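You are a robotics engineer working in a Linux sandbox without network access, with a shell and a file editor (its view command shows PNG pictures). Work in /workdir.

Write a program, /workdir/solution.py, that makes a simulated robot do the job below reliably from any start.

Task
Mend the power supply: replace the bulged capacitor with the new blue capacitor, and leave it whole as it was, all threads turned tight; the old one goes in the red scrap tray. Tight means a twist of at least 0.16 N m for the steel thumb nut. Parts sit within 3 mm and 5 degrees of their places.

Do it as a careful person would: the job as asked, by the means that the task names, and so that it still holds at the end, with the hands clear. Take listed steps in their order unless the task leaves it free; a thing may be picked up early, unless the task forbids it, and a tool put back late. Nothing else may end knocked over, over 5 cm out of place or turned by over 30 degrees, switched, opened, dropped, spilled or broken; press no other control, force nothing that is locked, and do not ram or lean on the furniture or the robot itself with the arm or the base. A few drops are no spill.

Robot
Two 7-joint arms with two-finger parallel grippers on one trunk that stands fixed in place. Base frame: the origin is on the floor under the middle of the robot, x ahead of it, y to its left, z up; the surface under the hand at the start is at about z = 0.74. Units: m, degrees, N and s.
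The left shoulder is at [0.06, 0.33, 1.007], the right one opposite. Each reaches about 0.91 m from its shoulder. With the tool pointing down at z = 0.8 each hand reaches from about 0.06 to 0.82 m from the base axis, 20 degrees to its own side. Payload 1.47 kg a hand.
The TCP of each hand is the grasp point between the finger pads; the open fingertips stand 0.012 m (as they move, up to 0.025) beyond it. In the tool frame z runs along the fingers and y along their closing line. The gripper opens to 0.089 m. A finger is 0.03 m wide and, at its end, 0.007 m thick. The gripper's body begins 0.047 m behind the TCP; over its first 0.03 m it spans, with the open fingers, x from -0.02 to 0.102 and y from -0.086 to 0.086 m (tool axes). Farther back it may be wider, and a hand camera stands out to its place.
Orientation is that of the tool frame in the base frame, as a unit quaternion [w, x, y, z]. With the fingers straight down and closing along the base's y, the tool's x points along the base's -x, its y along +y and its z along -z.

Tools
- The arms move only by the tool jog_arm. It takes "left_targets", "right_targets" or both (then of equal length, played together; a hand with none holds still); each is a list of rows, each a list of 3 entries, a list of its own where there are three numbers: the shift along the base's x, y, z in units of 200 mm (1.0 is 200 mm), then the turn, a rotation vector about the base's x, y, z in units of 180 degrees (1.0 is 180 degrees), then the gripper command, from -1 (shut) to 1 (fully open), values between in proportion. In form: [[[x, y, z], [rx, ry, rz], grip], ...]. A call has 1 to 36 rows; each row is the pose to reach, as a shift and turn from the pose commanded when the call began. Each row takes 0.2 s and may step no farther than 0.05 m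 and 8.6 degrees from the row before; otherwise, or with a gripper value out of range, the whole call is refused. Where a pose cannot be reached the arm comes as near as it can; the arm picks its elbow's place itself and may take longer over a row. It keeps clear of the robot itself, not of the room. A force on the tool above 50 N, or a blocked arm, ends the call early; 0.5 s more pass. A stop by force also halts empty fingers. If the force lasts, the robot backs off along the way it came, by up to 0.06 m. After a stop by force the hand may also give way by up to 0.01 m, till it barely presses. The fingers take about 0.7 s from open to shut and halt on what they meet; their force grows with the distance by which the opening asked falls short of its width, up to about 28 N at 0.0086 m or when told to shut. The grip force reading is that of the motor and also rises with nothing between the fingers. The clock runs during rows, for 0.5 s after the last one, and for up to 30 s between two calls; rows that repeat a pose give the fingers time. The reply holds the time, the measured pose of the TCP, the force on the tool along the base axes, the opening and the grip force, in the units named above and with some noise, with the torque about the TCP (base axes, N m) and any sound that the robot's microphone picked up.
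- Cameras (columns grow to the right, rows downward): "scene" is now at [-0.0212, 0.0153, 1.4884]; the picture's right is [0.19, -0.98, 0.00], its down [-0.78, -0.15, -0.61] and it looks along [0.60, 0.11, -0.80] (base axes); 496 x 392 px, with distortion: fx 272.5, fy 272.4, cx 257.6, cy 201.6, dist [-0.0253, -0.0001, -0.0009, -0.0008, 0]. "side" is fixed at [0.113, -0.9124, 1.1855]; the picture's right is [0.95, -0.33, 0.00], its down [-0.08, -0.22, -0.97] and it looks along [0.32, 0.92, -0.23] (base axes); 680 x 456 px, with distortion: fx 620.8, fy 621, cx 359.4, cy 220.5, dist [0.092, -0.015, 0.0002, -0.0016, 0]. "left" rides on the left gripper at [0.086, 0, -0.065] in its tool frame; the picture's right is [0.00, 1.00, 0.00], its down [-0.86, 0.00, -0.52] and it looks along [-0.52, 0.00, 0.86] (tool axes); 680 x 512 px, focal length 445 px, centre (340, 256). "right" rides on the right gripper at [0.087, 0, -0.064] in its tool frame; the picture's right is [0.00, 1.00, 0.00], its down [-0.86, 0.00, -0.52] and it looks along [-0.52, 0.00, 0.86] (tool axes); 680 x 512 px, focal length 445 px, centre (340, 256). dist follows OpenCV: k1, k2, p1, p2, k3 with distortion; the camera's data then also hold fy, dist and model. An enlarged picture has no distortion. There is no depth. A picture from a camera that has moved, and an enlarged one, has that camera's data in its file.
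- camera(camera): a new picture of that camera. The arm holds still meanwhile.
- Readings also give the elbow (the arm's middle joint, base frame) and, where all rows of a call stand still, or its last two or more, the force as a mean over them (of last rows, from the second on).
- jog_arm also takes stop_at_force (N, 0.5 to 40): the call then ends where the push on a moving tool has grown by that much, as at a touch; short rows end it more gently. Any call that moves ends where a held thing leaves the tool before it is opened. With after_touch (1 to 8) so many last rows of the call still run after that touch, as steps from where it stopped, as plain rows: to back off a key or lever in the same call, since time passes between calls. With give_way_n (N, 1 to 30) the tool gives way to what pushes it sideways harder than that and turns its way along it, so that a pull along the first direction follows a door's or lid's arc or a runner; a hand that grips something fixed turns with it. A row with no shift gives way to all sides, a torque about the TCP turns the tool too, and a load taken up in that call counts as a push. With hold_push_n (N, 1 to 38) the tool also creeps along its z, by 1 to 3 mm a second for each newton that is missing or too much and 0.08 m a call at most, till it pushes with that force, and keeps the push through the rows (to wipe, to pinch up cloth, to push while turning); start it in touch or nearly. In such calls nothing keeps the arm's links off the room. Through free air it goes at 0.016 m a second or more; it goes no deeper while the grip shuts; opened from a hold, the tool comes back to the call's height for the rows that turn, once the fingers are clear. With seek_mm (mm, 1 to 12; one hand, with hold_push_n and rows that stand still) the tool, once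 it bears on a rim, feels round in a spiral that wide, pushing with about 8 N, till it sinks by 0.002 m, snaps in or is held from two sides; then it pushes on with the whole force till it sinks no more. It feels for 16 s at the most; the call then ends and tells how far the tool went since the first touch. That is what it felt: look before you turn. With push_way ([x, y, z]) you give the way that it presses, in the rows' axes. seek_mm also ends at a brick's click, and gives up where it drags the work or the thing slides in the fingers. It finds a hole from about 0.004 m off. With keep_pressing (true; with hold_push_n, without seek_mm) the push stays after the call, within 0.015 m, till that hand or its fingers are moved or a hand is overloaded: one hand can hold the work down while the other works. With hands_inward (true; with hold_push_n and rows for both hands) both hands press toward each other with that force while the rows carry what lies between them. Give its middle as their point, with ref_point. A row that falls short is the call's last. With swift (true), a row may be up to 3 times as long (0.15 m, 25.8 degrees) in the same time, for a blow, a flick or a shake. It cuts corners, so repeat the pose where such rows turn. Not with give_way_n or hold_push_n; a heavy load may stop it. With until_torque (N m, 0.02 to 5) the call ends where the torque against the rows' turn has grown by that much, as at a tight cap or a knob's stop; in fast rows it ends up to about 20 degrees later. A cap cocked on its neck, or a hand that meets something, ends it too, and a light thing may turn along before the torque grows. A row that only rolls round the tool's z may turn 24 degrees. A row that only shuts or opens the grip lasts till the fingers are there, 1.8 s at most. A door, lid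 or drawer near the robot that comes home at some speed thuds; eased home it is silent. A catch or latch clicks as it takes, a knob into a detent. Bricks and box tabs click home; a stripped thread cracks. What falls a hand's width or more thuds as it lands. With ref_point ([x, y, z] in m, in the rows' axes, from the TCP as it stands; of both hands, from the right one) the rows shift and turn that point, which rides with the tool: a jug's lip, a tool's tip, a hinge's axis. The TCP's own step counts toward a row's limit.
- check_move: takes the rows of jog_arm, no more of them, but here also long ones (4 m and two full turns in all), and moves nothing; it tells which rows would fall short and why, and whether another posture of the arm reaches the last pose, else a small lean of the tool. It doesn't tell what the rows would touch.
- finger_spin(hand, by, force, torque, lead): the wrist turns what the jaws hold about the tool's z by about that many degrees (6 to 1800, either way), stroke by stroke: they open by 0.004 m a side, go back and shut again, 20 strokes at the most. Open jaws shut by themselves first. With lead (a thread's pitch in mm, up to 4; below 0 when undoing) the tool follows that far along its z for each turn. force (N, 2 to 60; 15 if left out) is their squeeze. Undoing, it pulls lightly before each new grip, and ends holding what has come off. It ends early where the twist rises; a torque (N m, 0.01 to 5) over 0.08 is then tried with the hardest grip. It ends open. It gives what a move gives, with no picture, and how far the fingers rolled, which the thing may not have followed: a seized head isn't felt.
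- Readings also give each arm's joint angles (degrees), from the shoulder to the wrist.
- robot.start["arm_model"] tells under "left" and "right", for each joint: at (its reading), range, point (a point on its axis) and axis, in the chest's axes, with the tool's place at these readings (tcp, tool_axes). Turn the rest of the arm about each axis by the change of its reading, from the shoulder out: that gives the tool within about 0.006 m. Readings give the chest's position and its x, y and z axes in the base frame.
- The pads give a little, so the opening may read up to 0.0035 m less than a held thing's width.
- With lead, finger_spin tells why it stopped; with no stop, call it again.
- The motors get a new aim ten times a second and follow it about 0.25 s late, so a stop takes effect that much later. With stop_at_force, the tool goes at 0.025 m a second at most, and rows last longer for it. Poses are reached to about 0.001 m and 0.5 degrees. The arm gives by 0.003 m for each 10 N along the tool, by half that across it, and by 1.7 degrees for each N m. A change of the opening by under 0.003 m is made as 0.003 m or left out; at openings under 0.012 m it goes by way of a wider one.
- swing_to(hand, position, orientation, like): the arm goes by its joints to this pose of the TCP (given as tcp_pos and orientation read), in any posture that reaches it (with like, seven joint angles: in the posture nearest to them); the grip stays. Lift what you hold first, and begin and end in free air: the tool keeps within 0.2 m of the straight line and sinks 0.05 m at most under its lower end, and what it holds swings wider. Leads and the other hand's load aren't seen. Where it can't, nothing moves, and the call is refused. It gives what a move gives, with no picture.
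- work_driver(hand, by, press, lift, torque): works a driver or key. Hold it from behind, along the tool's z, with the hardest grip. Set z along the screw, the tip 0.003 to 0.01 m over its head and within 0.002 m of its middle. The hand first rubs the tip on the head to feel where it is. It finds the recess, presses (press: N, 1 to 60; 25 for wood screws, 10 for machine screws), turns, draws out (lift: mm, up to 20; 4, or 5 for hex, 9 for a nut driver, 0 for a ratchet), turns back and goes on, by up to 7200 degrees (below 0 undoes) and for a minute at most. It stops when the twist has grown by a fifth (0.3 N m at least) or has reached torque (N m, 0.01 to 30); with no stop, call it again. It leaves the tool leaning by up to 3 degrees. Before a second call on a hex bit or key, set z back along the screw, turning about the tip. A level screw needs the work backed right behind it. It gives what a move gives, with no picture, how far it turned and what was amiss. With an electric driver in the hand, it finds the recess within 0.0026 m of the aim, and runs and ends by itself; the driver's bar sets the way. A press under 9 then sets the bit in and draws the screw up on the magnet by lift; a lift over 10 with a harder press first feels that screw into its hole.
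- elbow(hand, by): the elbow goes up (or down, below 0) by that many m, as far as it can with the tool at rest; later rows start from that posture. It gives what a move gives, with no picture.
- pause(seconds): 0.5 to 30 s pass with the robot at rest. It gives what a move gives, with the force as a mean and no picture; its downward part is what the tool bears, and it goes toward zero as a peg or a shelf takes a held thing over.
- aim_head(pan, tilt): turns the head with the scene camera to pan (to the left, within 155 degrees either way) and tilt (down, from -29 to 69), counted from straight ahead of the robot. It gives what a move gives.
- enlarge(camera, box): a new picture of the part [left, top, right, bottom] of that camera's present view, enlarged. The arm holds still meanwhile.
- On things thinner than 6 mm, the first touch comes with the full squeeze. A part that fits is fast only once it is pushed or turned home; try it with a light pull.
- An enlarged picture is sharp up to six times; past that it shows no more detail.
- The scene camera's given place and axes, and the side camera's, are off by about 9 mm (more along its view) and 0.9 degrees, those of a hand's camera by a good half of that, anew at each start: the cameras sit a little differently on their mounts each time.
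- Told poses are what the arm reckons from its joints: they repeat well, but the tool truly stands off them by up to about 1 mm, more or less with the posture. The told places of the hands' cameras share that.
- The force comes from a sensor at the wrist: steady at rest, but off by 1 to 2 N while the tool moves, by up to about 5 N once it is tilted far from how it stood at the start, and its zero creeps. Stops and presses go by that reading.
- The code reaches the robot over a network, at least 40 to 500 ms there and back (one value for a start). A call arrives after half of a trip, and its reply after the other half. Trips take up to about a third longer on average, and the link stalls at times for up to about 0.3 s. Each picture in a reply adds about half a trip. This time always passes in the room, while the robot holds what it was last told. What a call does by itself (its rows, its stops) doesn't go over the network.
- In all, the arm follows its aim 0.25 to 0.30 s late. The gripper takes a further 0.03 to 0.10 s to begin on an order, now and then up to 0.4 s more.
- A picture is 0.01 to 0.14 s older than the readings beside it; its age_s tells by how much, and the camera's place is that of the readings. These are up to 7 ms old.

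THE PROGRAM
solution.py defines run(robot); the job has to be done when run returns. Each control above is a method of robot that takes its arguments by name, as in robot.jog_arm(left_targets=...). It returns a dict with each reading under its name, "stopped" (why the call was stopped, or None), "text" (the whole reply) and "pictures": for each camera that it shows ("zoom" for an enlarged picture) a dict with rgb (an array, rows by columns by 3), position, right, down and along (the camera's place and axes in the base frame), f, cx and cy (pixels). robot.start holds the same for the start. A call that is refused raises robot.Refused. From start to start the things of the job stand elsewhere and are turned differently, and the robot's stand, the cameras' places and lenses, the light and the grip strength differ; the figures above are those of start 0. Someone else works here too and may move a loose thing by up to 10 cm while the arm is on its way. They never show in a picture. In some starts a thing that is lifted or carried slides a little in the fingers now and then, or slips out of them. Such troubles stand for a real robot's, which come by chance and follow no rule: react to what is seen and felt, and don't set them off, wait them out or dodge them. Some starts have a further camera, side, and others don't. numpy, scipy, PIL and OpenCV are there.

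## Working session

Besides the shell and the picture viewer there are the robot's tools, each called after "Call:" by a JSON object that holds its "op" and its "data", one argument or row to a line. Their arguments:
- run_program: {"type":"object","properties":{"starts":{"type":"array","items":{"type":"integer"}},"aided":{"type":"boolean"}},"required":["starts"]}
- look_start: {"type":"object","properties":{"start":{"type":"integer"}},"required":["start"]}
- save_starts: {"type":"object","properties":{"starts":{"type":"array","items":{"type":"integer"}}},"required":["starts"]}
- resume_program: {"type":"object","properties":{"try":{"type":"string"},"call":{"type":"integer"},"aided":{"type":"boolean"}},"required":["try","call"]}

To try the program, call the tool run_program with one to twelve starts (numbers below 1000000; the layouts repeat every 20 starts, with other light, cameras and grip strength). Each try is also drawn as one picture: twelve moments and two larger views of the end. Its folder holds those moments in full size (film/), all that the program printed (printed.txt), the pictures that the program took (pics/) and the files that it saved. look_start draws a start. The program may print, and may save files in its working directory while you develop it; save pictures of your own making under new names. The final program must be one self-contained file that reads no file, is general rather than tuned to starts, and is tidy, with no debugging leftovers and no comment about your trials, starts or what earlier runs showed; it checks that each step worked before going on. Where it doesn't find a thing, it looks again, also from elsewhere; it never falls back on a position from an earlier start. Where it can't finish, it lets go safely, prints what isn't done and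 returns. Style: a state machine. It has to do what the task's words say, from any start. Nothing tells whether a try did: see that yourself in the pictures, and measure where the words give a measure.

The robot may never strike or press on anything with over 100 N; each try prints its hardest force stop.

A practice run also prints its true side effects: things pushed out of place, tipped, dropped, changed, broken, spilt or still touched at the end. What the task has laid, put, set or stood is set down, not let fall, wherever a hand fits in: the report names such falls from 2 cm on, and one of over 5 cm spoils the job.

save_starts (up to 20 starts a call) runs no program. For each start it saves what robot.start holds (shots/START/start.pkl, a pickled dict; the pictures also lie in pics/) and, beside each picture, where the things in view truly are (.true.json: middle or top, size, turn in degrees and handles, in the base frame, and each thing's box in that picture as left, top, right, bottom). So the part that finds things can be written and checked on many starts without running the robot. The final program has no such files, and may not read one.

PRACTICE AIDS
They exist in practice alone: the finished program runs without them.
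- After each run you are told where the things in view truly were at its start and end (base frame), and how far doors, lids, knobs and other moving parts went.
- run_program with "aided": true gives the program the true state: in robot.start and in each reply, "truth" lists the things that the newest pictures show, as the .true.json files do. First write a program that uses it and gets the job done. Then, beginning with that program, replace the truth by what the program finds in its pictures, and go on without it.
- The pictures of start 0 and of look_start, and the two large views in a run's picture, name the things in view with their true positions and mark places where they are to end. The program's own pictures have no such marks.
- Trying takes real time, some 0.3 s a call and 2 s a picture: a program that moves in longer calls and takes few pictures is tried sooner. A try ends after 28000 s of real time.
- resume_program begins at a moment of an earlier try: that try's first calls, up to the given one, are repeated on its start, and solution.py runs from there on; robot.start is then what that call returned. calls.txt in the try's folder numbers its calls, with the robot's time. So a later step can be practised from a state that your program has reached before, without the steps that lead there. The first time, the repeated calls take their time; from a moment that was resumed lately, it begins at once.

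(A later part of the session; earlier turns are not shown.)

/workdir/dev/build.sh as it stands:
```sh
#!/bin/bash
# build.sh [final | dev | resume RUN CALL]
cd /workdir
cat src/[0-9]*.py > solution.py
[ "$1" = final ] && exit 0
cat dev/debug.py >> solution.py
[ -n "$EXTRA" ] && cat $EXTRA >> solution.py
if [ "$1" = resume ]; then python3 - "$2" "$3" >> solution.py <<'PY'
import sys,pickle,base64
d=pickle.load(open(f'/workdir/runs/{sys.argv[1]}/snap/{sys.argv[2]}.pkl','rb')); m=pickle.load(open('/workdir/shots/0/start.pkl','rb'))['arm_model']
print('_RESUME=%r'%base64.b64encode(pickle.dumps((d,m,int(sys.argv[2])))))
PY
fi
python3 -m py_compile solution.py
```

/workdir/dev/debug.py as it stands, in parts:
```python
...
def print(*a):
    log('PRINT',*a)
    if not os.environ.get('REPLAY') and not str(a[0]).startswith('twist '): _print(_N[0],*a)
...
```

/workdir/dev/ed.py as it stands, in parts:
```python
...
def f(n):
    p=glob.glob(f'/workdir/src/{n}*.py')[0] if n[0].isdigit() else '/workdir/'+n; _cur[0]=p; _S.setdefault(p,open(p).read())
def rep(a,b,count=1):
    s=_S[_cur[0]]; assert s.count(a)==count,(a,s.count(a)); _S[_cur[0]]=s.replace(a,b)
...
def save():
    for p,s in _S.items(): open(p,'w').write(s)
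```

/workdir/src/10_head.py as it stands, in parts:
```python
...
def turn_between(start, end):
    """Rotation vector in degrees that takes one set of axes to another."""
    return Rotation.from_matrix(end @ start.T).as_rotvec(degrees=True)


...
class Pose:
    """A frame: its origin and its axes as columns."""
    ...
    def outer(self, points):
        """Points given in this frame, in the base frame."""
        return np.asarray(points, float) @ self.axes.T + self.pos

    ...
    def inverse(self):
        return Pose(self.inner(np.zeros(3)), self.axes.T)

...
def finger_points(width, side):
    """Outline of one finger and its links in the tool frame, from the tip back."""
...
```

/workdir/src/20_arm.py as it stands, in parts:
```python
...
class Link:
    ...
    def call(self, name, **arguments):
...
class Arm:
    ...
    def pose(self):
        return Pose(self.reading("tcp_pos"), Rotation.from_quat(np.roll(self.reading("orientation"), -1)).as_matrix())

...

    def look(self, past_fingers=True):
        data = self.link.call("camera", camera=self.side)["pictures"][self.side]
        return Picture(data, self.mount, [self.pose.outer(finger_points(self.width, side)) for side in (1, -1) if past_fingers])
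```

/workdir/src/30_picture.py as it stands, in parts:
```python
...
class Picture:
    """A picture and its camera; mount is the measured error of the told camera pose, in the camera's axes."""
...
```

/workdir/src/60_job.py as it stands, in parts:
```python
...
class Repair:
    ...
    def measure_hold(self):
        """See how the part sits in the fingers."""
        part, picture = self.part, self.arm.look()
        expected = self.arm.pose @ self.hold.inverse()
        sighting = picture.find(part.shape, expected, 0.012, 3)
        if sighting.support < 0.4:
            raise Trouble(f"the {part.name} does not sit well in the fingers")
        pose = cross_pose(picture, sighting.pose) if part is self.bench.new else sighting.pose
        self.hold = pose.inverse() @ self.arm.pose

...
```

```bash
cd /workdir && cat src/50_parts.py; ls runs dev
```

```text
# ---------------------------------------------------------------- the parts and the room for them

@dataclass(frozen=True)
class Grip:
    """A way to take a part: the tool's yaw against the part's, its pitch, its slide toward the camera's side."""
    yaw: float
    pitch: float = 0.0
    slide: float = 0.0
    play: float = 0.007


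@dataclass(eq=False)
class Part:
    """A thing of the job. Its frame lies in the middle of its top; home is its pose in the supply's frame."""
    name: str
    shape: Shape
    depth: float = 0.0
    home: Pose = None
    pose: Pose = None
    spot: Pose = None
    fitted: bool = False
    lying_shape: Shape = None
    arm: Arm = None
    pitch: float = 0.0
    twist: float = 0.0

    @property
    def corners(self):
        points = np.vstack(self.shape.solids)
        return points.min(axis=0), points.max(axis=0)

    @property
    def height(self):
        return -self.corners[0][2]

    @property
    def points(self):
        low, high = self.corners
        return lattice(*(np.linspace(a, b, 2 + int((b - a) / step)) for a, b, step in zip(low, high, (0.025, 0.03, 0.07))))

    def box(self, pose):
        low, high = self.corners
        return Pose(pose.outer((low + high) / 2), pose.axes), (high - low) / 2

    def resting(self, place, yaw=0.0, lying=False, floor=BENCH_Z):
        """Its pose when it rests on a level."""
        if lying:
            return Pose(at_height(place, floor + CAP_RADIUS), turn(UP * yaw) @ LYING)
        return Pose.level(at_height(place, floor + self.height), yaw)

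    def width(self, pose, grip):
        if is_lying(pose) and grip.yaw % 180 == 0:
            return CAP_LENGTH
        return 2 * self.corners[1][1]

    def tool_pose(self, pose, grip):
        """The tool's pose for a grip: its axis runs through the part, its fingers end at the part's depth."""
        width, axes = self.width(pose, grip), tool_axes(pose.yaw + grip.yaw, grip.pitch)
        if is_lying(pose):
            point = pose.outer([0, 0, -(CAP_LENGTH if width == CAP_LENGTH else CAP_LENGTH - PLUG_LENGTH) / 2])
            below = CAP_RADIUS - 0.0006
        else:
            point, below = pose.pos - UP * self.depth / 2, self.depth / 2
        slant = math.radians(abs(grip.pitch))
        beyond = tip_length(width) - (below - 0.015 * math.sin(slant)) / math.cos(slant)
        return Pose(point - axes[:, 2] * beyond - heading(pose.yaw + grip.yaw) * grip.slide, axes)


def is_lying(pose):
    return pose.axes[2, 2] < 0.5


class Clutter:
    """Boxes to keep clear of, each a frame in its middle and its half sizes."""

    def __init__(self, boxes):
        self.boxes = boxes

    def gaps(self, points):
        """The distance from each point to the nearest box; below zero inside one."""
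        least = np.inf
        for frame, half in self.boxes:
            outside = np.abs(frame.inner(points)) - half
            least = np.minimum(least, np.linalg.norm(np.maximum(outside, 0), axis=-1) + np.minimum(outside.max(axis=-1), 0))
        return least

    def gap(self, points):
        return float(self.gaps(points).min())


class Bench:
    """What is known of the bench: the supply's frame (x along its studs, y to its back), the parts, the edges."""
    SUPPLY_BOXES = (((-0.135, -0.041, 0), (0.135, 0.13, DECK_Z)),
                    ((-0.13, 0.04, 0), (0.13, 0.13, BENCH_Z + 0.12)),
                    ((-0.1, -0.028, 0), (0.1, 0.028, NUT_TOP_Z)))
    BEHIND_SUPPLY = (((-0.25, 0.17, 0), (0.3, 0.5, BENCH_Z + 0.1)), ((-0.25, 0.21, 0), (0.3, 0.5, BENCH_Z + 0.27)))

    def __init__(self, arms):
        self.arms = arms
        self.supply = self.front = self.left = None
        self.nuts = [Part(f"{side} thumb nut", NUT, 0.012, Pose.level([sign * STUD_SPAN / 2, 0, NUT_TOP_Z]), fitted=True)
                     for side, sign in (("left", -1), ("right", 1))]
        self.plates = [Part(name, shape, depth, Pose.level([0, 0, CAP_TOP_Z + rise]), fitted=True)
                       for name, shape, depth, rise in (("cover", COVER, 0.022, 0.013), ("insulating strip", STRIP, 0.0036, 0.01),
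                                                        ("clamp bar", BAR, 0.0055, 0.006))]
        self.old = Part("bulged capacitor", OLD_CAP, 0.025, fitted=True, lying_shape=LYING_OLD_CAP)
        self.new = Part("new capacitor", NEW_CAP, 0.025, Pose.level([0, 0, CAP_TOP_Z], -90), lying_shape=LYING_NEW_CAP)
        self.tray, self.block = Part("scrap tray", TRAY), Part("block", BLOCK)
        self.parts = [*self.nuts, *self.plates, self.old, self.new, self.tray, self.block]

    def clutter(self, *ignored, booked=()):
        fixed = [(self.supply @ Pose.level(np.add(low, high) / 2), np.subtract(high, low) / 2)
                 for low, high in self.SUPPLY_BOXES + self.BEHIND_SUPPLY]
        loose = [part.box(part.pose) for part in self.parts if part.pose and not part.fitted and part not in ignored]
        return Clutter(fixed + loose + list(booked))

    def home(self, part, arm=None):
        return (arm or part.arm).supply @ part.home

    # ---- grips

    def sweep(self, nut):
        """Half of the angle through which one stroke turns the nut."""
        return 55 if nut.pitch else 130

    def home_strain(self, part, grip):
        """How awkward it is for the part's arm to work on it in the supply with this grip."""
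        home = self.home(part)
        if part.shape is NUT:
            middle = part.arm.easy_yaw(home.pos)
            return max(part.arm.strain(part.tool_pose(Pose.level(home.pos, middle + side * self.sweep(part)), Grip(0, part.pitch)), 0.03)
                       for side in (-1, 1))
        return part.arm.strain(part.tool_pose(home, grip), 0.035 + part.height)

    def home_grips(self, part):
        """The grips that suit the part's place in the supply, each with its cost."""
        if part.shape is NUT:
            strain = self.home_strain(part, None)
            return [(strain, Grip(yaw, part.pitch)) for yaw in range(0, 360, 20)]
        if part.lying_shape:
            grips = [(abs(skew) / 20, Grip(yaw + skew, part.pitch)) for yaw in (90, -90) for skew in (0, 12, -12, 24, -24)]
        else:
            grips = [(0.0, Grip(yaw, slide=0.008)) for yaw in (0, 180)]
        return [(cost + self.home_strain(part, grip), grip) for cost, grip in grips]

    def assign(self, part):
        """Choose the arm that works on the part in the supply, and how far its hand has to lean to get there."""
        options = []
        for part.arm, part.pitch in itertools.product(self.arms, (0,) if part in self.plates else (0, 14, 20, 26)):
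            cost = min(cost for cost, _ in self.home_grips(part)) + part.pitch / 12
            options.append((cost + 0.2 * flat_distance(self.home(part).pos, part.arm.shoulder), part.arm, part.pitch))
        cost, part.arm, part.pitch = min(options, key=lambda option: option[0])
        if cost == math.inf:
            raise Trouble(f"the place of the {part.name} is out of reach")

    def useful_grips(self, part, pose):
        """The arms and grips with which the part's next step can be done straight away, each with its cost."""
        if is_lying(pose):
            return [(0.0, arm, Grip(-90, 45)) for arm in self.arms]
        if part is self.old:
            return self.any_grips(part, pose)
        return [(cost, part.arm, grip) for cost, grip in self.home_grips(part) if cost < math.inf]

    def any_grips(self, part, pose):
        """The arms and grips that will do to move the part to a better place, each with its cost."""
        if part in self.plates:
            grips = itertools.product((0, 180), (0,), (0, 0.03, -0.03))
        elif is_lying(pose):
            grips = itertools.product((0, 90, 180, -90), (0, 20, -20), (0, 0.007, -0.007))
        else:
            grips = itertools.product(range(0, 360, 20), (0, 20), (0,))
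        return [(abs(pitch) / 40 + abs(slide) * 20 + (play < 0.005) / 2, arm, Grip(yaw, pitch, slide, play))
                for (yaw, pitch, slide), play, arm in itertools.product(grips, (0.007, 0.0035), self.arms)]

    def hand_gap(self, clutter, tool, opening):
        return min(clutter.gap(tool.outer(hand_points(opening))), tool.outer(HAND_BODY)[:, 2].min() - BENCH_Z)

    def best_grip(self, part, pose, options, clutter, least_gap=0.004):
        """The cheapest of the options that the arm can reach with room for the hand, as (arm, grip), or None."""
        best = math.inf, None
        for cost, arm, grip in options:
            tool = part.tool_pose(pose, grip)
            cost += arm.strain(tool, HOVER) + 0.3 * flat_distance(tool.pos, arm.shoulder)
            if cost < best[0]:
                cost += arm.way_to(tool)
                gap = self.hand_gap(clutter, tool, part.width(pose, grip) + 2 * grip.play)
                cost += max(0.0, 0.014 - gap) * 200
                if gap >= least_gap and cost < best[0]:
                    best = cost, (arm, grip)
        return best[1]

    # ---- places to put things

    def inland(self, points):
        """How far inside the bench's edges the points lie."""
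        return (self.supply.inner(points)[..., :2] + [self.left, self.front]).min(axis=-1)

    def margins(self, points, clutter):
        """For each set of points, the room between it and other things or the bench's edge."""
        return np.minimum(clutter.gaps(points), self.inland(points) - 0.005).min(axis=-1)

    def spot_cost(self, part, arm, hold, spot, clutter, limit=math.inf):
        """How awkward it is to set the part down there and take it up again; hold is the tool in the part's frame."""
        tool = spot @ hold
        cost = arm.strain(tool, HOVER) + (arm.way_to(tool) / 2 if arm.loaded else 0.0)
        if cost >= limit:
            return math.inf
        gap = self.hand_gap(clutter, tool, (arm.load_width or 2 * part.corners[1][1]) + 0.014)
        cost += max(0.0, 0.016 - gap) * 100
        fits = gap > 0.005 and cost < limit and self.best_grip(part, spot, self.useful_grips(part, spot), clutter, 0.007)
        return cost if fits else math.inf

    def free_spot(self, part, arm, hold, clutter, lying=False, pull=None):
        """The best pose on the bench for the part, or None: near the supply with room around, or packed toward pull."""
        places = self.supply.outer(lattice(np.arange(-self.left, 0.6, 0.0125), np.arange(-self.front, 0.16, 0.0125), (0,)))
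        takers = [arm] if lying or part is self.old else [arm, part.arm]
        stretch = np.max([np.linalg.norm((places - taker.shoulder)[:, :2], axis=1) for taker in takers], axis=0)
        places, stretch = places[stretch < 0.72], stretch[stretch < 0.72]
        room = 0.05 if part.lying_shape else 0.03
        roll_off = np.maximum(0.12 - self.inland(places), 0) * (5 if part in self.plates else 25)
        options = []
        for yaw in self.supply.yaw + np.arange(0, 180, 15):
            points = places[:, None] + part.resting(np.zeros(3), yaw, lying).outer(part.points)
            gaps = self.margins(points, clutter)
            if pull is None:
                costs = (1.5 * np.maximum(room - gaps, 0) / room + 2 * np.linalg.norm(places - self.supply.pos, axis=1)
                         + 4 * np.maximum(stretch - 0.58, 0) + roll_off)
            else:
                costs = -40 * (points @ pull).min(axis=1)
            options += [(cost, place, yaw) for cost, place in zip(costs[gaps > 0.009], places[gaps > 0.009])]
        least, best = math.inf, None
        for cost, place, yaw in sorted(options, key=lambda option: option[0]):
            if cost >= least - 0.1:
                break
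            for flip in (0, 180):
                spot = part.resting(place, yaw + flip, lying)
                if lying and self.margins(spot.outer(part.points), clutter) < 0.009:
                    continue
                total = cost + self.spot_cost(part, arm, hold, spot, clutter, least - 0.1 - cost)
                if total < least:
                    least, best = total, spot
        return best

    def home_grip(self, part):
        return min(self.home_grips(part), key=lambda option: option[0])[1]

    def book_spots(self):
        """Plan where the plates will lie while they are off."""
        for pull in [None, *(heading(self.supply.yaw + angle) for angle in (0, 180, 90, -90, 45, -45, 135, -135))]:
            booked = []
            for plate in self.plates:
                home = self.home(plate)
                hold = home.inverse() @ plate.tool_pose(home, self.home_grip(plate))
                plate.spot = self.free_spot(plate, plate.arm, hold, self.clutter(self.new, booked=booked), pull=pull)
                booked += [plate.box(plate.spot)] if plate.spot else []
            if len(booked) == len(self.plates):
                return

    def parking_spot(self, part, arm, hold, lying):
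        """Where to set the part down: its booked spot if that is still free, else one that spares the other bookings."""
        clutter = self.clutter(part)
        if (part.spot and self.margins(part.spot.outer(part.points), clutter) > 0.004
                and self.spot_cost(part, arm, hold, part.spot, clutter) < math.inf):
            return part.spot
        waiting = [plate for plate in self.plates if plate.spot and plate is not part and not lying]
        plates = [plate.box(plate.spot) for plate in waiting]
        fingers = [(plate.spot, np.array([0.025, plate.corners[1][1] + 0.035, 0.06])) for plate in waiting]
        for booked in (plates + fingers, plates, []):
            spot = self.free_spot(part, arm, hold, self.clutter(part, booked=booked), lying)
            if spot:
                return spot
        return None
dev:
build.sh
c1.py
card.png
card2.png
col.py
debug.py
e1.py
e2.py
e3.py
e4.py
e5.py
e6.py
e7.py
e8.py
e9.py
ed.py
ev.pkl
ev.py
evshow.py
fits.py
lg.sh
lib0.py
m.py
mounts013.pkl
off.py
rect.py
scenes0.png
scenes1.png
t1.py
t10.py
t11.py
t2.py
t3.py
t4.py
t5.py
t6.py
t7.py
t8.py
t9.py
v.png
v2.png

runs:
002_start0
003_start0
004_start0
005_start0
006_start0
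007_start0
008_start0
009_start0
010_start0
011_start0
012_start0
013_start15
013_start17
013_start19
013_start2
013_start8
013_start9
014_start1
015_start1
016_start1
017_start1
018_start1
```

```bash
cd /workdir && cat dev/off.py dev/ed.py dev/lg.sh && python3 - <<'E'
import pickle,numpy as np
from scipy.spatial.transform import Rotation as R
for s in (0,1,2):
    d=pickle.load(open(f'shots/{s}/start.pkl','rb'))
    for h in ('left','right'):
        p=d['pictures'][h]; A=R.from_quat(np.roll(d[h+'_orientation'],-1)).as_matrix()
        print(s,h,p['position'],p['right'],((np.array(p['position'])-d[h+'_tcp_pos'])@A*1000).round(2),(np.array([p['right'],p['down'],p['along']])@A).round(4).tolist(), [k for k in p if k!='rgb'])
E
```

```text
# offline helpers
import sys,glob,json,pickle,os,time
import numpy as np, cv2
_src=''.join(open(f).read() for f in sorted(glob.glob('/workdir/src/[0-9]*.py')))
exec(compile(_src,'sol','exec'),globals())
np.set_printoptions(precision=4,suppress=True,linewidth=170)
def recs(run):
    R=[]
    with open(f'{run}/rec.pkl','rb') as f:
        while True:
            try: R.append(pickle.load(f))
            except EOFError: break
    return R
def pics(run):
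    "list of (call number, camera, data, reply)"
    out=[]; last=None
    files=[f for f in sorted(glob.glob(f'{run}/pics/*.png')) if not os.path.basename(f).startswith('000')]
    for i,(n,kw,r) in enumerate(recs(run)):
        if 'left_tcp_pos' in r: last=r
        for c,p in r['pictures'].items():
            f=files[len(out):len(out)+1]; assert not f or f[0].endswith(c+'.png')
            if f:
                p=dict(p); p['rgb']=cv2.imread(f[0])[...,::-1]; out.append((i+1,c,p,dict(last,truth=r.get('truth'))))
    return out
def toolpose(r,side): return Pose(np.array(r[side+'_tcp_pos']),Rotation.from_quat(np.roll(r[side+'_orientation'],-1)).as_matrix())
def mkpic(c,p,r,mount=np.zeros(6)):
    if c in('left','right'):
        T=toolpose(r,c); w=r[c+'_gripper_width']
        return Picture(p,mount,[T.outer(finger_points(w,s)) for s in(1,-1)])
    return Picture(p,mount)
def draw(pic,items,crop=None,scale=1,text=''):
    im=np.ascontiguousarray(pic.data['rgb']).copy()
    im=(im*(0.6+0.4*pic.clear[...,None])).astype(np.uint8)
    o=np.zeros(2)
    if crop is not None:
        c=pic.project(crop[0]); h=crop[1]; o=np.round(c-h)
        im=cv2.warpAffine(im,np.float32([[1,0,-o[0]],[0,1,-o[1]]]),(2*h,2*h))
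    im=cv2.resize(im,None,fx=scale,fy=scale,interpolation=cv2.INTER_CUBIC)
    for sh,pose in items:
        pts,_=sh.edges(pose,pic.eye,0.002)
        for u,v in (pic.project(pose.outer(pts))-o+0.5)*scale-0.5:
            if abs(u)<5000 and abs(v)<5000: cv2.circle(im,(int(u*16),int(v*16)),12,(255,0,255),-1,cv2.LINE_AA,4)
    cv2.putText(im,text,(2,12),0,0.42,(0,0,0),3); cv2.putText(im,text,(2,12),0,0.42,(255,255,0),1)
    return im
def sheet(ims,cols,out='/workdir/dev/v.png'):
    h=max(i.shape[0] for i in ims); w=max(i.shape[1] for i in ims); rows=(len(ims)+cols-1)//cols
    S=np.zeros((rows*h,cols*w,3),np.uint8)
    for k,i in enumerate(ims): S[k//cols*h:k//cols*h+i.shape[0],k%cols*w:k%cols*w+i.shape[1]]=i
    cv2.imwrite(out,S[...,::-1])
def tr(r,key): return [x for x in (r.get('truth') or []) if key in x['name'] and 'centre' in x]
def mounts(run):
    f=sorted(glob.glob(f'{run}/snap/*.pkl'),key=lambda s:int(os.path.basename(s)[:-4]))
    d=pickle.load(open(f[-1],'rb')); return {'left':d['arms'][0][1],'right':d['arms'][1][1]},d
def offset(run):
    return int([l for l in open(f'{run}/log.txt') if l.startswith('  ') and l.split()[0].isdigit()][0].split()[0])-1
def cpics(run):
    M,_=mounts(run); o=offset(run)
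    return {n+o:(mkpic(c,p,r,M.get(c,np.zeros(6))),r,c) for n,c,p,r in pics(run)}
# tiny editor: from ed import *; f('60'); rep(a,b); between(a,b,new); save()
import glob
_S={}; _cur=[None]
def f(n):
    p=glob.glob(f'/workdir/src/{n}*.py')[0] if n[0].isdigit() else '/workdir/'+n; _cur[0]=p; _S.setdefault(p,open(p).read())
def rep(a,b,count=1):
    s=_S[_cur[0]]; assert s.count(a)==count,(a,s.count(a)); _S[_cur[0]]=s.replace(a,b)
def between(a,b,new):
    s=_S[_cur[0]]; assert s.count(a)==1,(a,s.count(a)); i=s.index(a); j=s.index(b,i+len(a)) if b else len(s); _S[_cur[0]]=s[:i]+new+s[j:]
def save():
    for p,s in _S.items(): open(p,'w').write(s)
#!/bin/bash
# lg.sh RUN FROM TO : log lines between two call numbers, shortened
awk -v a=$2 -v b=${3:-99999} '{ if ($1 ~ /^[0-9]+$/) n=$1; if (n>=a && n<=b) print }' /workdir/runs/$1*/log.txt | sed -e "s/{'swift': True}/sw/; s/{'stop_at_force': [0-9.]*}/saf/; s/STOP stopped in row/STOP/; s/ (\(left\|right\) hand).*//; s/ J4=[0-9]*//; s/  */ /g; s/{'camera': \(.*\)}/\1/" | cut -c1-${W:-190}
0 left [0.2762 0.2878 1.1935] [4.0e-04 1.0e+00 1.9e-03] [ 85.8  -0.6 -64.6] [[-0.0004, 1.0, -0.0019], [-0.855, -0.0013, -0.5188], [-0.5188, 0.0013, 0.855]] ['position', 'right', 'down', 'along', 'f', 'cx', 'cy', 'age_s']
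0 right [ 0.375  -0.0254  1.1844] [-0.      1.      0.0012] [ 86.9   0.7 -65.3] [[0.0, 1.0, -0.0012], [-0.8549, -0.0005, -0.5188], [-0.5188, 0.001, 0.8549]] ['position', 'right', 'down', 'along', 'f', 'cx', 'cy', 'age_s']
1 left [0.3098 0.2399 1.175 ] [-1.2e-03  1.0e+00  1.0e-04] [ 85.57  -0.33 -64.67] [[-0.0008, 1.0, -0.0001], [-0.8563, -0.0007, -0.5166], [-0.5166, -0.0003, 0.8563]] ['position', 'right', 'down', 'along', 'f', 'cx', 'cy', 'age_s']
1 right [ 0.2804 -0.1385  1.2097] [-8.e-04  1.e+00 -3.e-04] [ 85.5    0.87 -63.4 ] [[-0.0012, 1.0, 0.0003], [-0.856, -0.0009, -0.517], [-0.517, -0.0008, 0.856]] ['position', 'right', 'down', 'along', 'f', 'cx', 'cy', 'age_s']
2 left [0.2655 0.1709 1.188 ] [ 0.  1. -0.] [ 86.8  -0.1 -64.8] [[0.0, 1.0, 0.0], [-0.857, 0.0, -0.5154], [-0.5154, 0.0, 0.857]] ['position', 'right', 'down', 'along', 'f', 'cx', 'cy', 'age_s']
2 right [ 0.3442 -0.1714  1.1259] [ 3.4e-03  1.0e+00 -6.0e-04] [ 85.73  -0.24 -65.43] [[0.0006, 1.0, 0.0006], [-0.8562, 0.0008, -0.5167], [-0.5167, -0.0003, 0.8562]] ['position', 'right', 'down', 'along', 'f', 'cx', 'cy', 'age_s']
```

```bash
cd /workdir && dev/lg.sh 018 160 220; ls runs/018_start1 runs/018_start1/snap
```

```text
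 161 t=406.7 l n=8 d=[ 32.7 -316.2 8.2] r=19.8 sw p=[ 0.3924 -0.2442 0.8579] y=60.2 l=[0.1 0.2] F=[0.4, -0.7, -0.2] Tz=-0.01 w=0.0404 g=0.1 J7=-52 
 162 camera 'left'
 fit NEW_CAP pic162 r=0.02 [ 0.3924 -0.244 0.794 ] d=[ 0.5 -0.1 0. ] yaw=150.03 sup=0.70 seen=1.00 tint=1.00 OK 0.2s
 fit LYING_NEW_CAP pic162 r=0.07 [ 0.4119 -0.215 0.7535] d=[20. 28.9 0. ] yaw=141.84 sup=0.41 seen=1.00 tint=0.27 no 0.7s
 fit NEW_CAP pic162 r=0.13 [ 0.3924 -0.244 0.794 ] d=[ 0.5 -0.1 0. ] yaw=150.03 sup=0.70 seen=1.00 tint=1.00 OK 1.5s
 fit LYING_NEW_CAP pic162 r=0.18 [ 0.4119 -0.215 0.7535] d=[20. 28.9 0. ] yaw=141.84 sup=0.41 seen=1.00 tint=0.27 no 1.0s
 163 t=415.0 l n=12 d=[ 0.3 0. -64.5] r=11.6 saf p=[ 0.3926 -0.2444 0.7939] y=48.7 l=[0.2 0.1] F=[-0.2, -0.6, 0.1] Tz=0.01 w=0.0404 g=0.1 J7=-62 
 164 t=416.0 l n=1 d=[0. 0. 0.] r=0.0 p=[ 0.3927 -0.2444 0.7943] y=48.7 l=[0.2 0.1] F=[-0.3, -0.7, 0.3] Tz=0.0 w=0.0268 g=27.7 J7=-62 
 165 t=417.5 l n=4 d=[ 0. 0. 30.] r=0.0 p=[ 0.3924 -0.2446 0.824 ] y=48.7 l=[0.2 0.1] F=[-0.1, -0.6, -0.5] Tz=-0.01 w=0.0268 g=28.0 J7=-62 
== plug_in new capacitor (call 165, t=418)
 166 t=421.3 l n=16 d=[153.2 308.9 76.4] r=41.6 p=[0.5461 0.0652 0.9001] y=90.1 l=[0.4 0.2] F=[0.1, -0.4, 0.1] Tz=0.01 w=0.0268 g=27.9 J7=-59 
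 167 camera 'left'
 fit NEW_CAP pic167 r=0.01 [0.5472 0.0649 0.8998] d=[ 1.1 -0.3 0. ] yaw=179.95 sup=0.47 seen=0.46 tint=1.00 no 0.1s
 168 t=424.8 l n=6 d=[ -1.2 0.1 -49. ] r=4.0 saf p=[0.5445 0.065 0.8513] y=94.3 l=[-0.1 0.1] F=[-0.4, -0.4, -0.3] Tz=0.02 w=0.0268 g=27.6 J7=-54 
 169 t=427.0 l n=12 d=[ 0. -0. -13.] r=0.0 saf p=[0.5445 0.0656 0.8456] y=94.3 l=[-0.1 0.1] F=[-0.1, 0.2, -0.1] Tz=0.01 w=0.0268 g=27.7 J7=-54 STOP 8
 170 t=429.6 l n=10 d=[0. 0. 0.] r=0.0 {'hold_push_n': 20} p=[0.545 0.0654 0.8375] y=94.3 l=[-0. 0.3] F=[-10.1, 6.3, 19.4] Tz=-0.01 w=0.0268 g=27.6 J7=-54 heard: snap
 171 t=430.5 l n=1 d=[0. 0. 5.9] r=0.0 p=[0.5449 0.0654 0.8375] y=94.3 l=[-0. 0.3] F=[-5.3, 3.5, 8.8] Tz=-0.02 w=0.0268 g=27.8 J7=-54 
 172 t=431.3 l n=1 d=[0. 0. 2.7] r=0.0 p=[0.5449 0.0655 0.8375] y=94.5 l=[0.1 0.2] F=[-3.7, 2.6, 5.4] Tz=-0.01 w=0.0268 g=27.8 J7=-54 
 173 t=432.1 l n=1 d=[0. 0. 1.7] r=0.0 p=[0.5448 0.0655 0.8375] y=94.5 l=[-0. 0.2] F=[-2.0, 1.7, 1.8] Tz=-0.01 w=0.0268 g=28.1 J7=-54 
 174 t=432.9 l n=1 d=[0. 0. 0.6] r=0.0 p=[0.5448 0.0655 0.8375] y=94.5 l=[-0. 0.2] F=[-1.3, 1.6, 0.2] Tz=0.01 w=0.0268 g=27.3 J7=-54 
 175 t=434.4 l n=4 d=[0. 0. 2.] r=0.0 p=[0.5447 0.0654 0.8376] y=94.5 l=[0.1 0.1] F=[-0.3, 1.8, -4.4] Tz=0.01 w=0.0268 g=28.0 J7=-54 
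 176 t=436.3 l n=1 d=[0. 0. 0.] r=0.0 p=[0.5448 0.0654 0.8377] y=94.3 l=[-0. 0.2] F=[-0.4, -1.3, 0.3] Tz=0.0 w=0.0324 g=0.1 J7=-54 
 177 t=437.3 l n=1 d=[0. 0. 0.] r=0.0 p=[0.5448 0.0655 0.8376] y=94.3 l=[-0. 0.2] F=[-0.4, -1.2, 0.3] Tz=0.01 w=0.0404 g=0.1 J7=-54 
 178 t=438.7 l n=4 d=[ 0.1 0. 52. ] r=0.0 p=[0.545 0.0652 0.8913] y=94.3 l=[-0. 0.2] F=[-0.5, -0.4, 0.1] Tz=0.01 w=0.0404 g=0.1 J7=-55 
 179 t=440.1 l n=1 d=[ 0.7 4.3 21.5] r=4.4 sw p=[0.5452 0.0689 0.9124] y=90.0 l=[0.2 0.2] F=[-0.2, -0.7, -0.2] Tz=0.0 w=0.0888 g=0.0 J7=-59 
 180 camera 'left'
 fit NEW_CAP pic180 r=0.01 [0.5453 0.0644 0.838 ] d=[-0.4 -0.3 0. ] yaw=-179.97 sup=0.86 seen=1.00 tint=1.00 OK 0.0s
PRINT cap [-0.3518 -0.2933 0. ] 0.8581729026684634 4.0
== fetch clamp bar (call 180, t=440)
 181 t=442.9 l n=9 d=[-214.2 -196.1 -82.5] r=15.0 sw p=[ 0.331 -0.1276 0.8299] y=104.8 l=[0.2 0. ] F=[0.0, -0.6, 0.1] Tz=-0.01 w=0.0416 g=0.1 J7=-10 
 182 camera 'left'
 fit BAR pic182 r=0.02 [ 0.3299 -0.1198 0.746 ] d=[ 0.6 -0.9 0. ] yaw=-75.01 sup=0.71 seen=0.60 tint=1.00 OK 0.1s
 fit BAR pic182 r=0.13 [ 0.3299 -0.1198 0.746 ] d=[ 0.6 -0.9 0. ] yaw=-75.01 sup=0.71 seen=0.60 tint=1.00 OK 1.2s
 183 t=448.9 l n=12 d=[ 0.7 -0.7 -70.5] r=0.0 saf p=[ 0.3319 -0.1279 0.7641] y=104.8 l=[0.2 0. ] F=[-0.6, -0.6, 0.7] Tz=0.02 w=0.0416 g=0.1 J7=-7 STOP 11
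 184 t=449.8 l n=1 d=[0. 0. 1.6] r=0.0 p=[ 0.3316 -0.1281 0.7651] y=104.8 l=[0.2 0. ] F=[-0.6, -0.5, -0.1] Tz=0.02 w=0.0416 g=0.0 J7=-7 
 185 t=451.0 l n=1 d=[0. 0. 0.] r=0.0 p=[ 0.3319 -0.1282 0.7662] y=104.8 l=[ 0. -0.] F=[-0.4, -0.3, 1.8] Tz=-0.01 w=0.0279 g=27.9 J7=-8 
 186 t=452.5 l n=4 d=[ 0. 0. 30.] r=0.0 p=[ 0.3319 -0.1276 0.7958] y=104.8 l=[0.2 0. ] F=[-0.1, -0.4, -1.2] Tz=0.0 w=0.0279 g=27.7 J7=-8 
== put_on clamp bar (call 186, t=452)
 187 t=456.1 l n=14 d=[213.9 183.9 102.7] r=15.0 p=[0.5458 0.0562 0.8979] y=89.8 l=[0. 0.2] F=[-0.2, -0.4, -1.0] Tz=-0.01 w=0.0279 g=28.4 J7=-58 
 188 camera 'left'
 fit BAR pic188 r=0.01 [0.5424 0.064 0.8777] d=[-3.4 -0.8 0. ] yaw=-89.05 sup=0.25 seen=0.14 tint=1.00 no 0.1s
PRINT put_on: the clamp bar does not sit well in the fingers
== recover clamp bar (call 188, t=456)
 189 t=457.4 l n=2 d=[ 0. 0. 20.] r=0.0 p=[0.5458 0.0562 0.9182] y=89.8 l=[-0.1 0.2] F=[0.0, -0.7, -1.0] Tz=0.0 w=0.0279 g=28.2 J7=-58 
== park clamp bar (call 189, t=457)
 190 t=461.1 l n=11 d=[-206.2 -195.9 -126.9] r=15.0 p=[ 0.3399 -0.1398 0.7916] y=74.9 l=[-0.4 -0. ] F=[-0.3, -0.6, -0.6] Tz=0.0 w=0.0279 g=28.1 J7=-36 
 191 t=464.5 l n=13 d=[ -0.1 0. -31.1] r=0.1 saf p=[ 0.3399 -0.1402 0.7663] y=74.9 l=[ 0. -0.] F=[-0.2, -0.3, 0.0] Tz=-0.01 w=0.0279 g=27.6 J7=-36 STOP 11
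 192 t=465.5 l n=1 d=[0. 0. 0.] r=0.0 p=[ 0.3399 -0.1401 0.7662] y=74.9 l=[ 0. -0.] F=[-0.2, -0.6, -0.3] Tz=0.01 w=0.0331 g=0.0 J7=-36 
 193 t=466.9 l n=1 d=[0. 0. 0.] r=0.0 p=[ 0.3399 -0.1402 0.7663] y=74.9 l=[ 0. -0.] F=[-0.3, -0.5, -0.2] Tz=0.0 w=0.0424 g=0.0 J7=-36 
 194 t=468.4 l n=4 d=[ 0. 0. 52.] r=0.0 p=[ 0.3392 -0.1389 0.8186] y=74.9 l=[-0.1 0.1] F=[0.3, -1.0, -0.1] Tz=0.01 w=0.0424 g=0.1 J7=-38 
== fetch clamp bar (call 194, t=468)
 195 t=469.2 l n=1 d=[ 0.3 0.2 11.9] r=0.2 sw p=[ 0.3394 -0.1391 0.8302] y=74.9 l=[ 0. -0.] F=[-0.3, -0.3, 0.1] Tz=0.0 w=0.0424 g=0.1 J7=-38 
 196 camera 'left'
 fit BAR pic196 r=0.02 [ 0.3429 -0.1324 0.746 ] d=[ 1.1 -1. 0. ] yaw=-105.20 sup=0.57 seen=0.60 tint=1.00 OK 0.1s
 fit BAR pic196 r=0.13 [ 0.3429 -0.1324 0.746 ] d=[ 1.1 -1. 0. ] yaw=-105.20 sup=0.57 seen=0.60 tint=1.00 OK 1.2s
 197 t=475.4 l n=12 d=[ 1.2 -1. -70.5] r=0.2 saf p=[ 0.3413 -0.1407 0.764 ] y=74.9 l=[ 0. -0.] F=[-0.5, -0.4, 0.5] Tz=0.01 w=0.0424 g=0.0 J7=-36 STOP 11
 198 t=476.2 l n=1 d=[0. 0. 1.6] r=0.0 p=[ 0.341 -0.1408 0.7649] y=74.9 l=[ 0. -0.] F=[-0.5, -0.9, -0.1] Tz=0.0 w=0.0424 g=0.1 J7=-36 
 199 t=477.7 l n=1 d=[0. 0. 0.] r=0.0 p=[ 0.3412 -0.1408 0.7661] y=74.9 l=[-0.1 0.1] F=[0.0, -1.6, 1.3] Tz=-0.01 w=0.0279 g=28.4 J7=-36 
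 200 t=479.2 l n=4 d=[ 0. 0. 30.] r=0.0 p=[ 0.3404 -0.1401 0.7952] y=74.9 l=[0.1 0.1] F=[0.0, -0.7, -1.1] Tz=0.0 w=0.0279 g=27.7 J7=-37 
== put_on clamp bar (call 200, t=479)
 201 t=482.7 l n=14 d=[204.9 196.7 102.9] r=15.2 p=[0.546 0.056 0.8987] y=90.2 l=[-0.3 -0.2] F=[0.0, -0.6, -0.8] Tz=0.0 w=0.0279 g=27.8 J7=-57 
 202 camera 'left'
 fit BAR pic202 r=0.01 [0.5426 0.0643 0.8786] d=[-3.4 -0.2 0. ] yaw=-89.32 sup=0.27 seen=0.14 tint=1.00 no 0.1s
PRINT put_on: the clamp bar does not sit well in the fingers
== recover clamp bar (call 202, t=483)
 203 t=484.0 l n=2 d=[ 0. 0. 20.] r=0.0 p=[0.5457 0.0566 0.9189] y=90.2 l=[-0.3 -0.2] F=[-0.2, -0.9, -1.3] Tz=0.0 w=0.0279 g=28.2 J7=-58 
== park clamp bar (call 203, t=484)
 204 t=487.7 l n=11 d=[-218.7 -195.9 -127.3] r=15.0 p=[ 0.3274 -0.14 0.7912] y=75.2 l=[ 0. -0.] F=[-0.1, -0.6, -0.3] Tz=0.01 w=0.0279 g=27.9 J7=-34 
 205 t=491.0 l n=13 d=[ -0.1 0.1 -31. ] r=0.0 saf p=[ 0.3277 -0.1403 0.7662] y=75.2 l=[-0.2 0. ] F=[-0.1, -0.6, 0.5] Tz=-0.01 w=0.0279 g=27.7 J7=-34 STOP 11
 206 t=492.1 l n=1 d=[0. 0. 0.] r=0.0 p=[ 0.3273 -0.1396 0.7662] y=75.2 l=[-0.2 0. ] F=[-0.5, -0.8, -0.3] Tz=0.0 w=0.0331 g=0.0 J7=-34 
 207 t=493.1 l n=1 d=[0. 0. 0.] r=0.0 p=[ 0.3273 -0.1396 0.7662] y=75.2 l=[-0.2 0. ] F=[-0.4, -0.7, -0.1] Tz=0.0 w=0.0424 g=0.1 J7=-34 
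 208 t=494.5 l n=4 d=[ 0. 0.1 52. ] r=0.0 p=[ 0.3267 -0.1388 0.8175] y=75.2 l=[-0.2 0. ] F=[0.1, -0.8, 0.0] Tz=-0.01 w=0.0424 g=0.0 J7=-36 
== fetch clamp bar (call 208, t=494)
 209 t=495.3 l n=1 d=[ 0.2 0.1 12.6] r=0.2 sw p=[ 0.3274 -0.1392 0.8308] y=74.9 l=[0.1 0.1] F=[0.1, -0.5, 0.0] Tz=0.0 w=0.0424 g=0.1 J7=-37 
 210 camera 'left'
 fit BAR pic210 r=0.02 [ 0.3302 -0.1324 0.746 ] d=[ 1. -1. 0.] yaw=-104.74 sup=0.68 seen=0.60 tint=1.00 OK 0.1s
 fit BAR pic210 r=0.13 [ 0.3302 -0.1324 0.746 ] d=[ 1. -1. 0.] yaw=-104.74 sup=0.68 seen=0.60 tint=1.00 OK 1.2s
 211 t=501.2 l n=12 d=[ 0.9 -1. -70.8] r=0.3 saf p=[ 0.3284 -0.1407 0.7642] y=74.9 l=[ 0.2 -0. ] F=[-0.3, -0.4, 0.4] Tz=0.0 w=0.0424 g=0.1 J7=-34 STOP 10
 212 t=502.0 l n=1 d=[0. 0. 1.6] r=0.0 p=[ 0.3283 -0.1403 0.7652] y=74.9 l=[ 0.2 -0. ] F=[-0.2, -0.2, 0.1] Tz=-0.01 w=0.0424 g=0.0 J7=-34 
 213 t=503.2 l n=1 d=[0. 0. 0.] r=0.0 p=[ 0.3284 -0.1408 0.7663] y=74.9 l=[ 0.1 -0.1] F=[-0.8, -0.1, 2.9] Tz=-0.01 w=0.0279 g=28.3 J7=-34 
 214 t=504.7 l n=4 d=[ 0. 0. 30.] r=0.0 p=[ 0.3282 -0.1402 0.7959] y=74.9 l=[ 0.2 -0. ] F=[-0.3, -1.0, -1.1] Tz=0.0 w=0.0279 g=27.9 J7=-35 
== put_on clamp bar (call 214, t=505)
 215 t=508.2 l n=14 d=[217.3 196.5 102.7] r=14.8 p=[0.5462 0.056 0.8986] y=90.0 l=[-0.1 -0.1] F=[-0.3, -0.8, -0.6] Tz=-0.01 w=0.0279 g=28.1 J7=-57 
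 216 camera 'left'
 fit BAR pic216 r=0.01 [0.5401 0.065 0.8783] d=[-6.1 0.5 0. ] yaw=-85.86 sup=0.34 seen=0.20 tint=1.00 no 0.1s
PRINT put_on: the clamp bar does not sit well in the fingers
== recover clamp bar (call 216, t=508)
 217 t=509.5 l n=2 d=[ 0. 0. 20.] r=0.0 p=[0.5452 0.0559 0.9181] y=89.8 l=[-0.2 0. ] F=[-0.4, -0.6, -1.5] Tz=-0.01 w=0.0279 g=28.1 J7=-58 
== park clamp bar (call 217, t=510)
 218 t=513.2 l n=11 d=[-206.1 -195.7 -127. ] r=15.1 p=[ 0.3391 -0.1397 0.7912] y=74.7 l=[-0.2 0. ] F=[-0.5, -0.7, -0.6] Tz=0.0 w=0.0279 g=28.0 J7=-36 
 219 t=516.3 l n=13 d=[ 0.1 0. -31. ] r=0.1 saf p=[ 0.3392 -0.1394 0.7665] y=74.7 l=[ 0. -0.] F=[-0.1, -1.0, 0.2] Tz=-0.02 w=0.0279 g=28.5 J7=-35 STOP 10
 220 t=517.4 l n=1 d=[0. 0. 0.] r=0.0 p=[ 0.3392 -0.1394 0.7664] y=74.7 l=[ 0. -0.] F=[0.2, -0.8, 0.5] Tz=-0.01 w=0.0331 g=0.1 J7=-35 
runs/018_start1:
calls.txt
film
film.png
fits.pkl
log.txt
pics
printed.txt
rec.pkl
snap
solution.py
start.pkl

runs/018_start1/snap:
160.pkl
180.pkl
194.pkl
208.pkl
222.pkl
236.pkl
```

```bash
cd /workdir && cat src/10_head.py > solution.py && cat >> solution.py <<'E'

def run(robot):
    np.set_printoptions(precision=2, suppress=True, linewidth=170)
    def T(r): return Pose(np.array(r['left_tcp_pos']),Rotation.from_quat(np.roll(r['left_orientation'],-1)).as_matrix())
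    def C(r):
        p=r['pictures']['left']; return Pose(np.array(p['position']),np.array([p['right'],p['down'],p['along']]).T)
    L0=T(robot.start).inverse()@C(robot.start)
    def show(r,c):
        L=T(r).inverse()@C(c); return np.r_[L.pos*1000,turn_between(L0.axes,L.axes)]
    print(show(robot.start,robot.start))
    for i,(d,n,sw) in enumerate([((0.1,0,0),1,False),((0,0.1,0),1,False),((0,0,-0.5),3,False),((-0.1,-0.6,0),1,True),((0,0.6,0.3),1,True),((0.01,0,0),1,False)]):
        a=robot.jog_arm(left_targets=[[(np.array(d)*(k+1)/n).tolist(),[0,0,0.02*(k+1)/n],1] for k in range(n)],**({'swift':True} if sw else {}))
        c1=robot.camera(camera='left'); b=robot.pause(seconds=0.5); c2=robot.camera(camera='left'); e=robot.pause(seconds=2)
        print(i,'a/c1',show(a,c1),'b/c1',show(b,c1),'b/c2',show(b,c2),'e/c2',show(e,c2), (T(b).pos-T(a).pos)*1000)
    print(c1['text'][:600]); print([k for k in c1])
E
```

```text
(no output)
```

Call:
{"op": "run_program", "data": {
  "starts": [1],
  "aided": true
}}

```text
start 1: the program ran to its end; ended at 30 s after 30 calls; force stops 0; side effects: none; picture: runs/019_start1/film.png
truly, at the start (base frame, m): green capacitor cover middle [0.545, 0.065, 0.821], turned -90.0 degrees; blue capacitor middle [0.623, -0.18, 0.753], turned -31.0 degrees; steel thumb nut middle [0.545, 0.147, 0.858], turned -90.0 degrees; steel thumb nut middle [0.545, -0.017, 0.858], turned -90.0 degrees; red scrap tray top [0.358, 0.073, 0.744], turned -57.0 degrees; red scrap tray middle [0.358, 0.073, 0.754], turned -57.0 degrees; power supply chassis middle [0.59, 0.065, 0.8], turned -90.0 degrees; small plywood block middle [0.55, -0.14, 0.749], turned -90.0 degrees
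truly, at the end (base frame, m): green capacitor cover middle [0.545, 0.065, 0.821], turned -90.0 degrees; blue capacitor middle [0.623, -0.18, 0.753], turned -31.0 degrees; steel thumb nut middle [0.545, 0.147, 0.858], turned -90.0 degrees; steel thumb nut middle [0.545, -0.017, 0.858], turned -90.0 degrees; red scrap tray top [0.358, 0.073, 0.744], turned -57.0 degrees; red scrap tray middle [0.358, 0.073, 0.754], turned -57.0 degrees; power supply chassis middle [0.59, 0.065, 0.8], turned -90.0 degrees; small plywood block middle [0.55, -0.14, 0.749], turned -90.0 degrees
[ 85.57  -0.33 -64.67   0.     0.     0.  ]
0 a/c1 [ 85.57  -0.6  -64.17   0.01  -0.    -0.09] b/c1 [ 85.14  -0.62 -64.54   0.01   0.11  -0.09] b/c2 [ 85.44  -0.5  -64.54   0.02   0.05  -0.06] e/c2 [ 85.44  -0.5  -64.44   0.02   0.05  -0.06] [-0.3  0.  -0.2]
1 a/c1 [ 85.27  -0.16 -64.55   0.04   0.05  -0.18] b/c1 [ 85.72  -0.51 -64.65   0.04   0.05  -0.18] b/c2 [ 85.66  -0.82 -64.65   0.01   0.05  -0.15] e/c2 [ 85.66  -0.82 -64.65   0.01   0.05  -0.15] [ 0.4  0.4 -0.1]
2 a/c1 [ 85.35  -0.3  -64.76   0.05   0.04  -0.06] b/c1 [ 85.45  -0.5  -64.61  -0.07   0.14  -0.06] b/c2 [ 85.57  -0.58 -64.81  -0.02   0.08  -0.02] e/c2 [ 85.57  -0.58 -64.81  -0.02   0.08  -0.02] [0.2 0.1 0.3]
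3 a/c1 [ 85.63  -0.02 -64.31   0.1    0.08  -0.03] b/c1 [ 85.87  -0.61 -64.39  -0.02   0.07  -0.03] b/c2 [ 85.67  -0.66 -64.49   0.01   0.06  -0.04] e/c2 [ 85.65  -0.56 -64.49   0.01   0.06  -0.04] [ 0.1  0.5 -0.1]
4 a/c1 [ 86.03  -1.53 -64.64  -0.14   0.04   0.09] b/c1 [ 85.97  -0.16 -64.45   0.21  -0.01  -0.15] b/c2 [ 85.69  -0.57 -64.56   0.07   0.01  -0.1 ] e/c2 [ 85.69  -0.57 -64.56   0.07   0.01  -0.1 ] [ 0.3 -1.3  0.1]
5 a/c1 [ 85.7   -0.7  -64.47   0.08   0.05  -0.02] b/c1 [ 85.73  -0.82 -64.43  -0.03   0.03  -0.02] b/c2 [ 85.78  -0.69 -64.43  -0.     0.02   0.03] e/c2 [ 85.75  -0.6  -64.33  -0.     0.02   0.03] [0. 0. 0.]
taken
['stopped', 'text', 'taken', 'truth', 'pictures']
```

```bash
cd /workdir
PYTHONPATH=dev python3 - <<'E'
from ed import *
f('20')
rep('''    def look(self, past_fingers=True):
        data = self.link.call("camera", camera=self.side)["pictures"][self.side]
        return Picture(data, self.mount, [self.pose.outer(finger_points(self.width, side)) for side in (1, -1) if past_fingers])
''','''    def look(self, at_load=False):
        """Take a picture. For one of the load the arm first comes to rest; otherwise the fingers are masked out."""
        if at_load:
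            self.link.call("pause", seconds=0.5)
        data = self.link.call("camera", camera=self.side)["pictures"][self.side]
        return Picture(data, self.mount, [self.pose.outer(finger_points(self.width, side)) for side in (1, -1) if not at_load])
''')
f('60')
rep('''part, picture = self.part, self.arm.look()''','''part, picture = self.part, self.arm.look(at_load=True)''')
save()
E
dev/build.sh resume 018_start1 160
```

```text
(no output)
```

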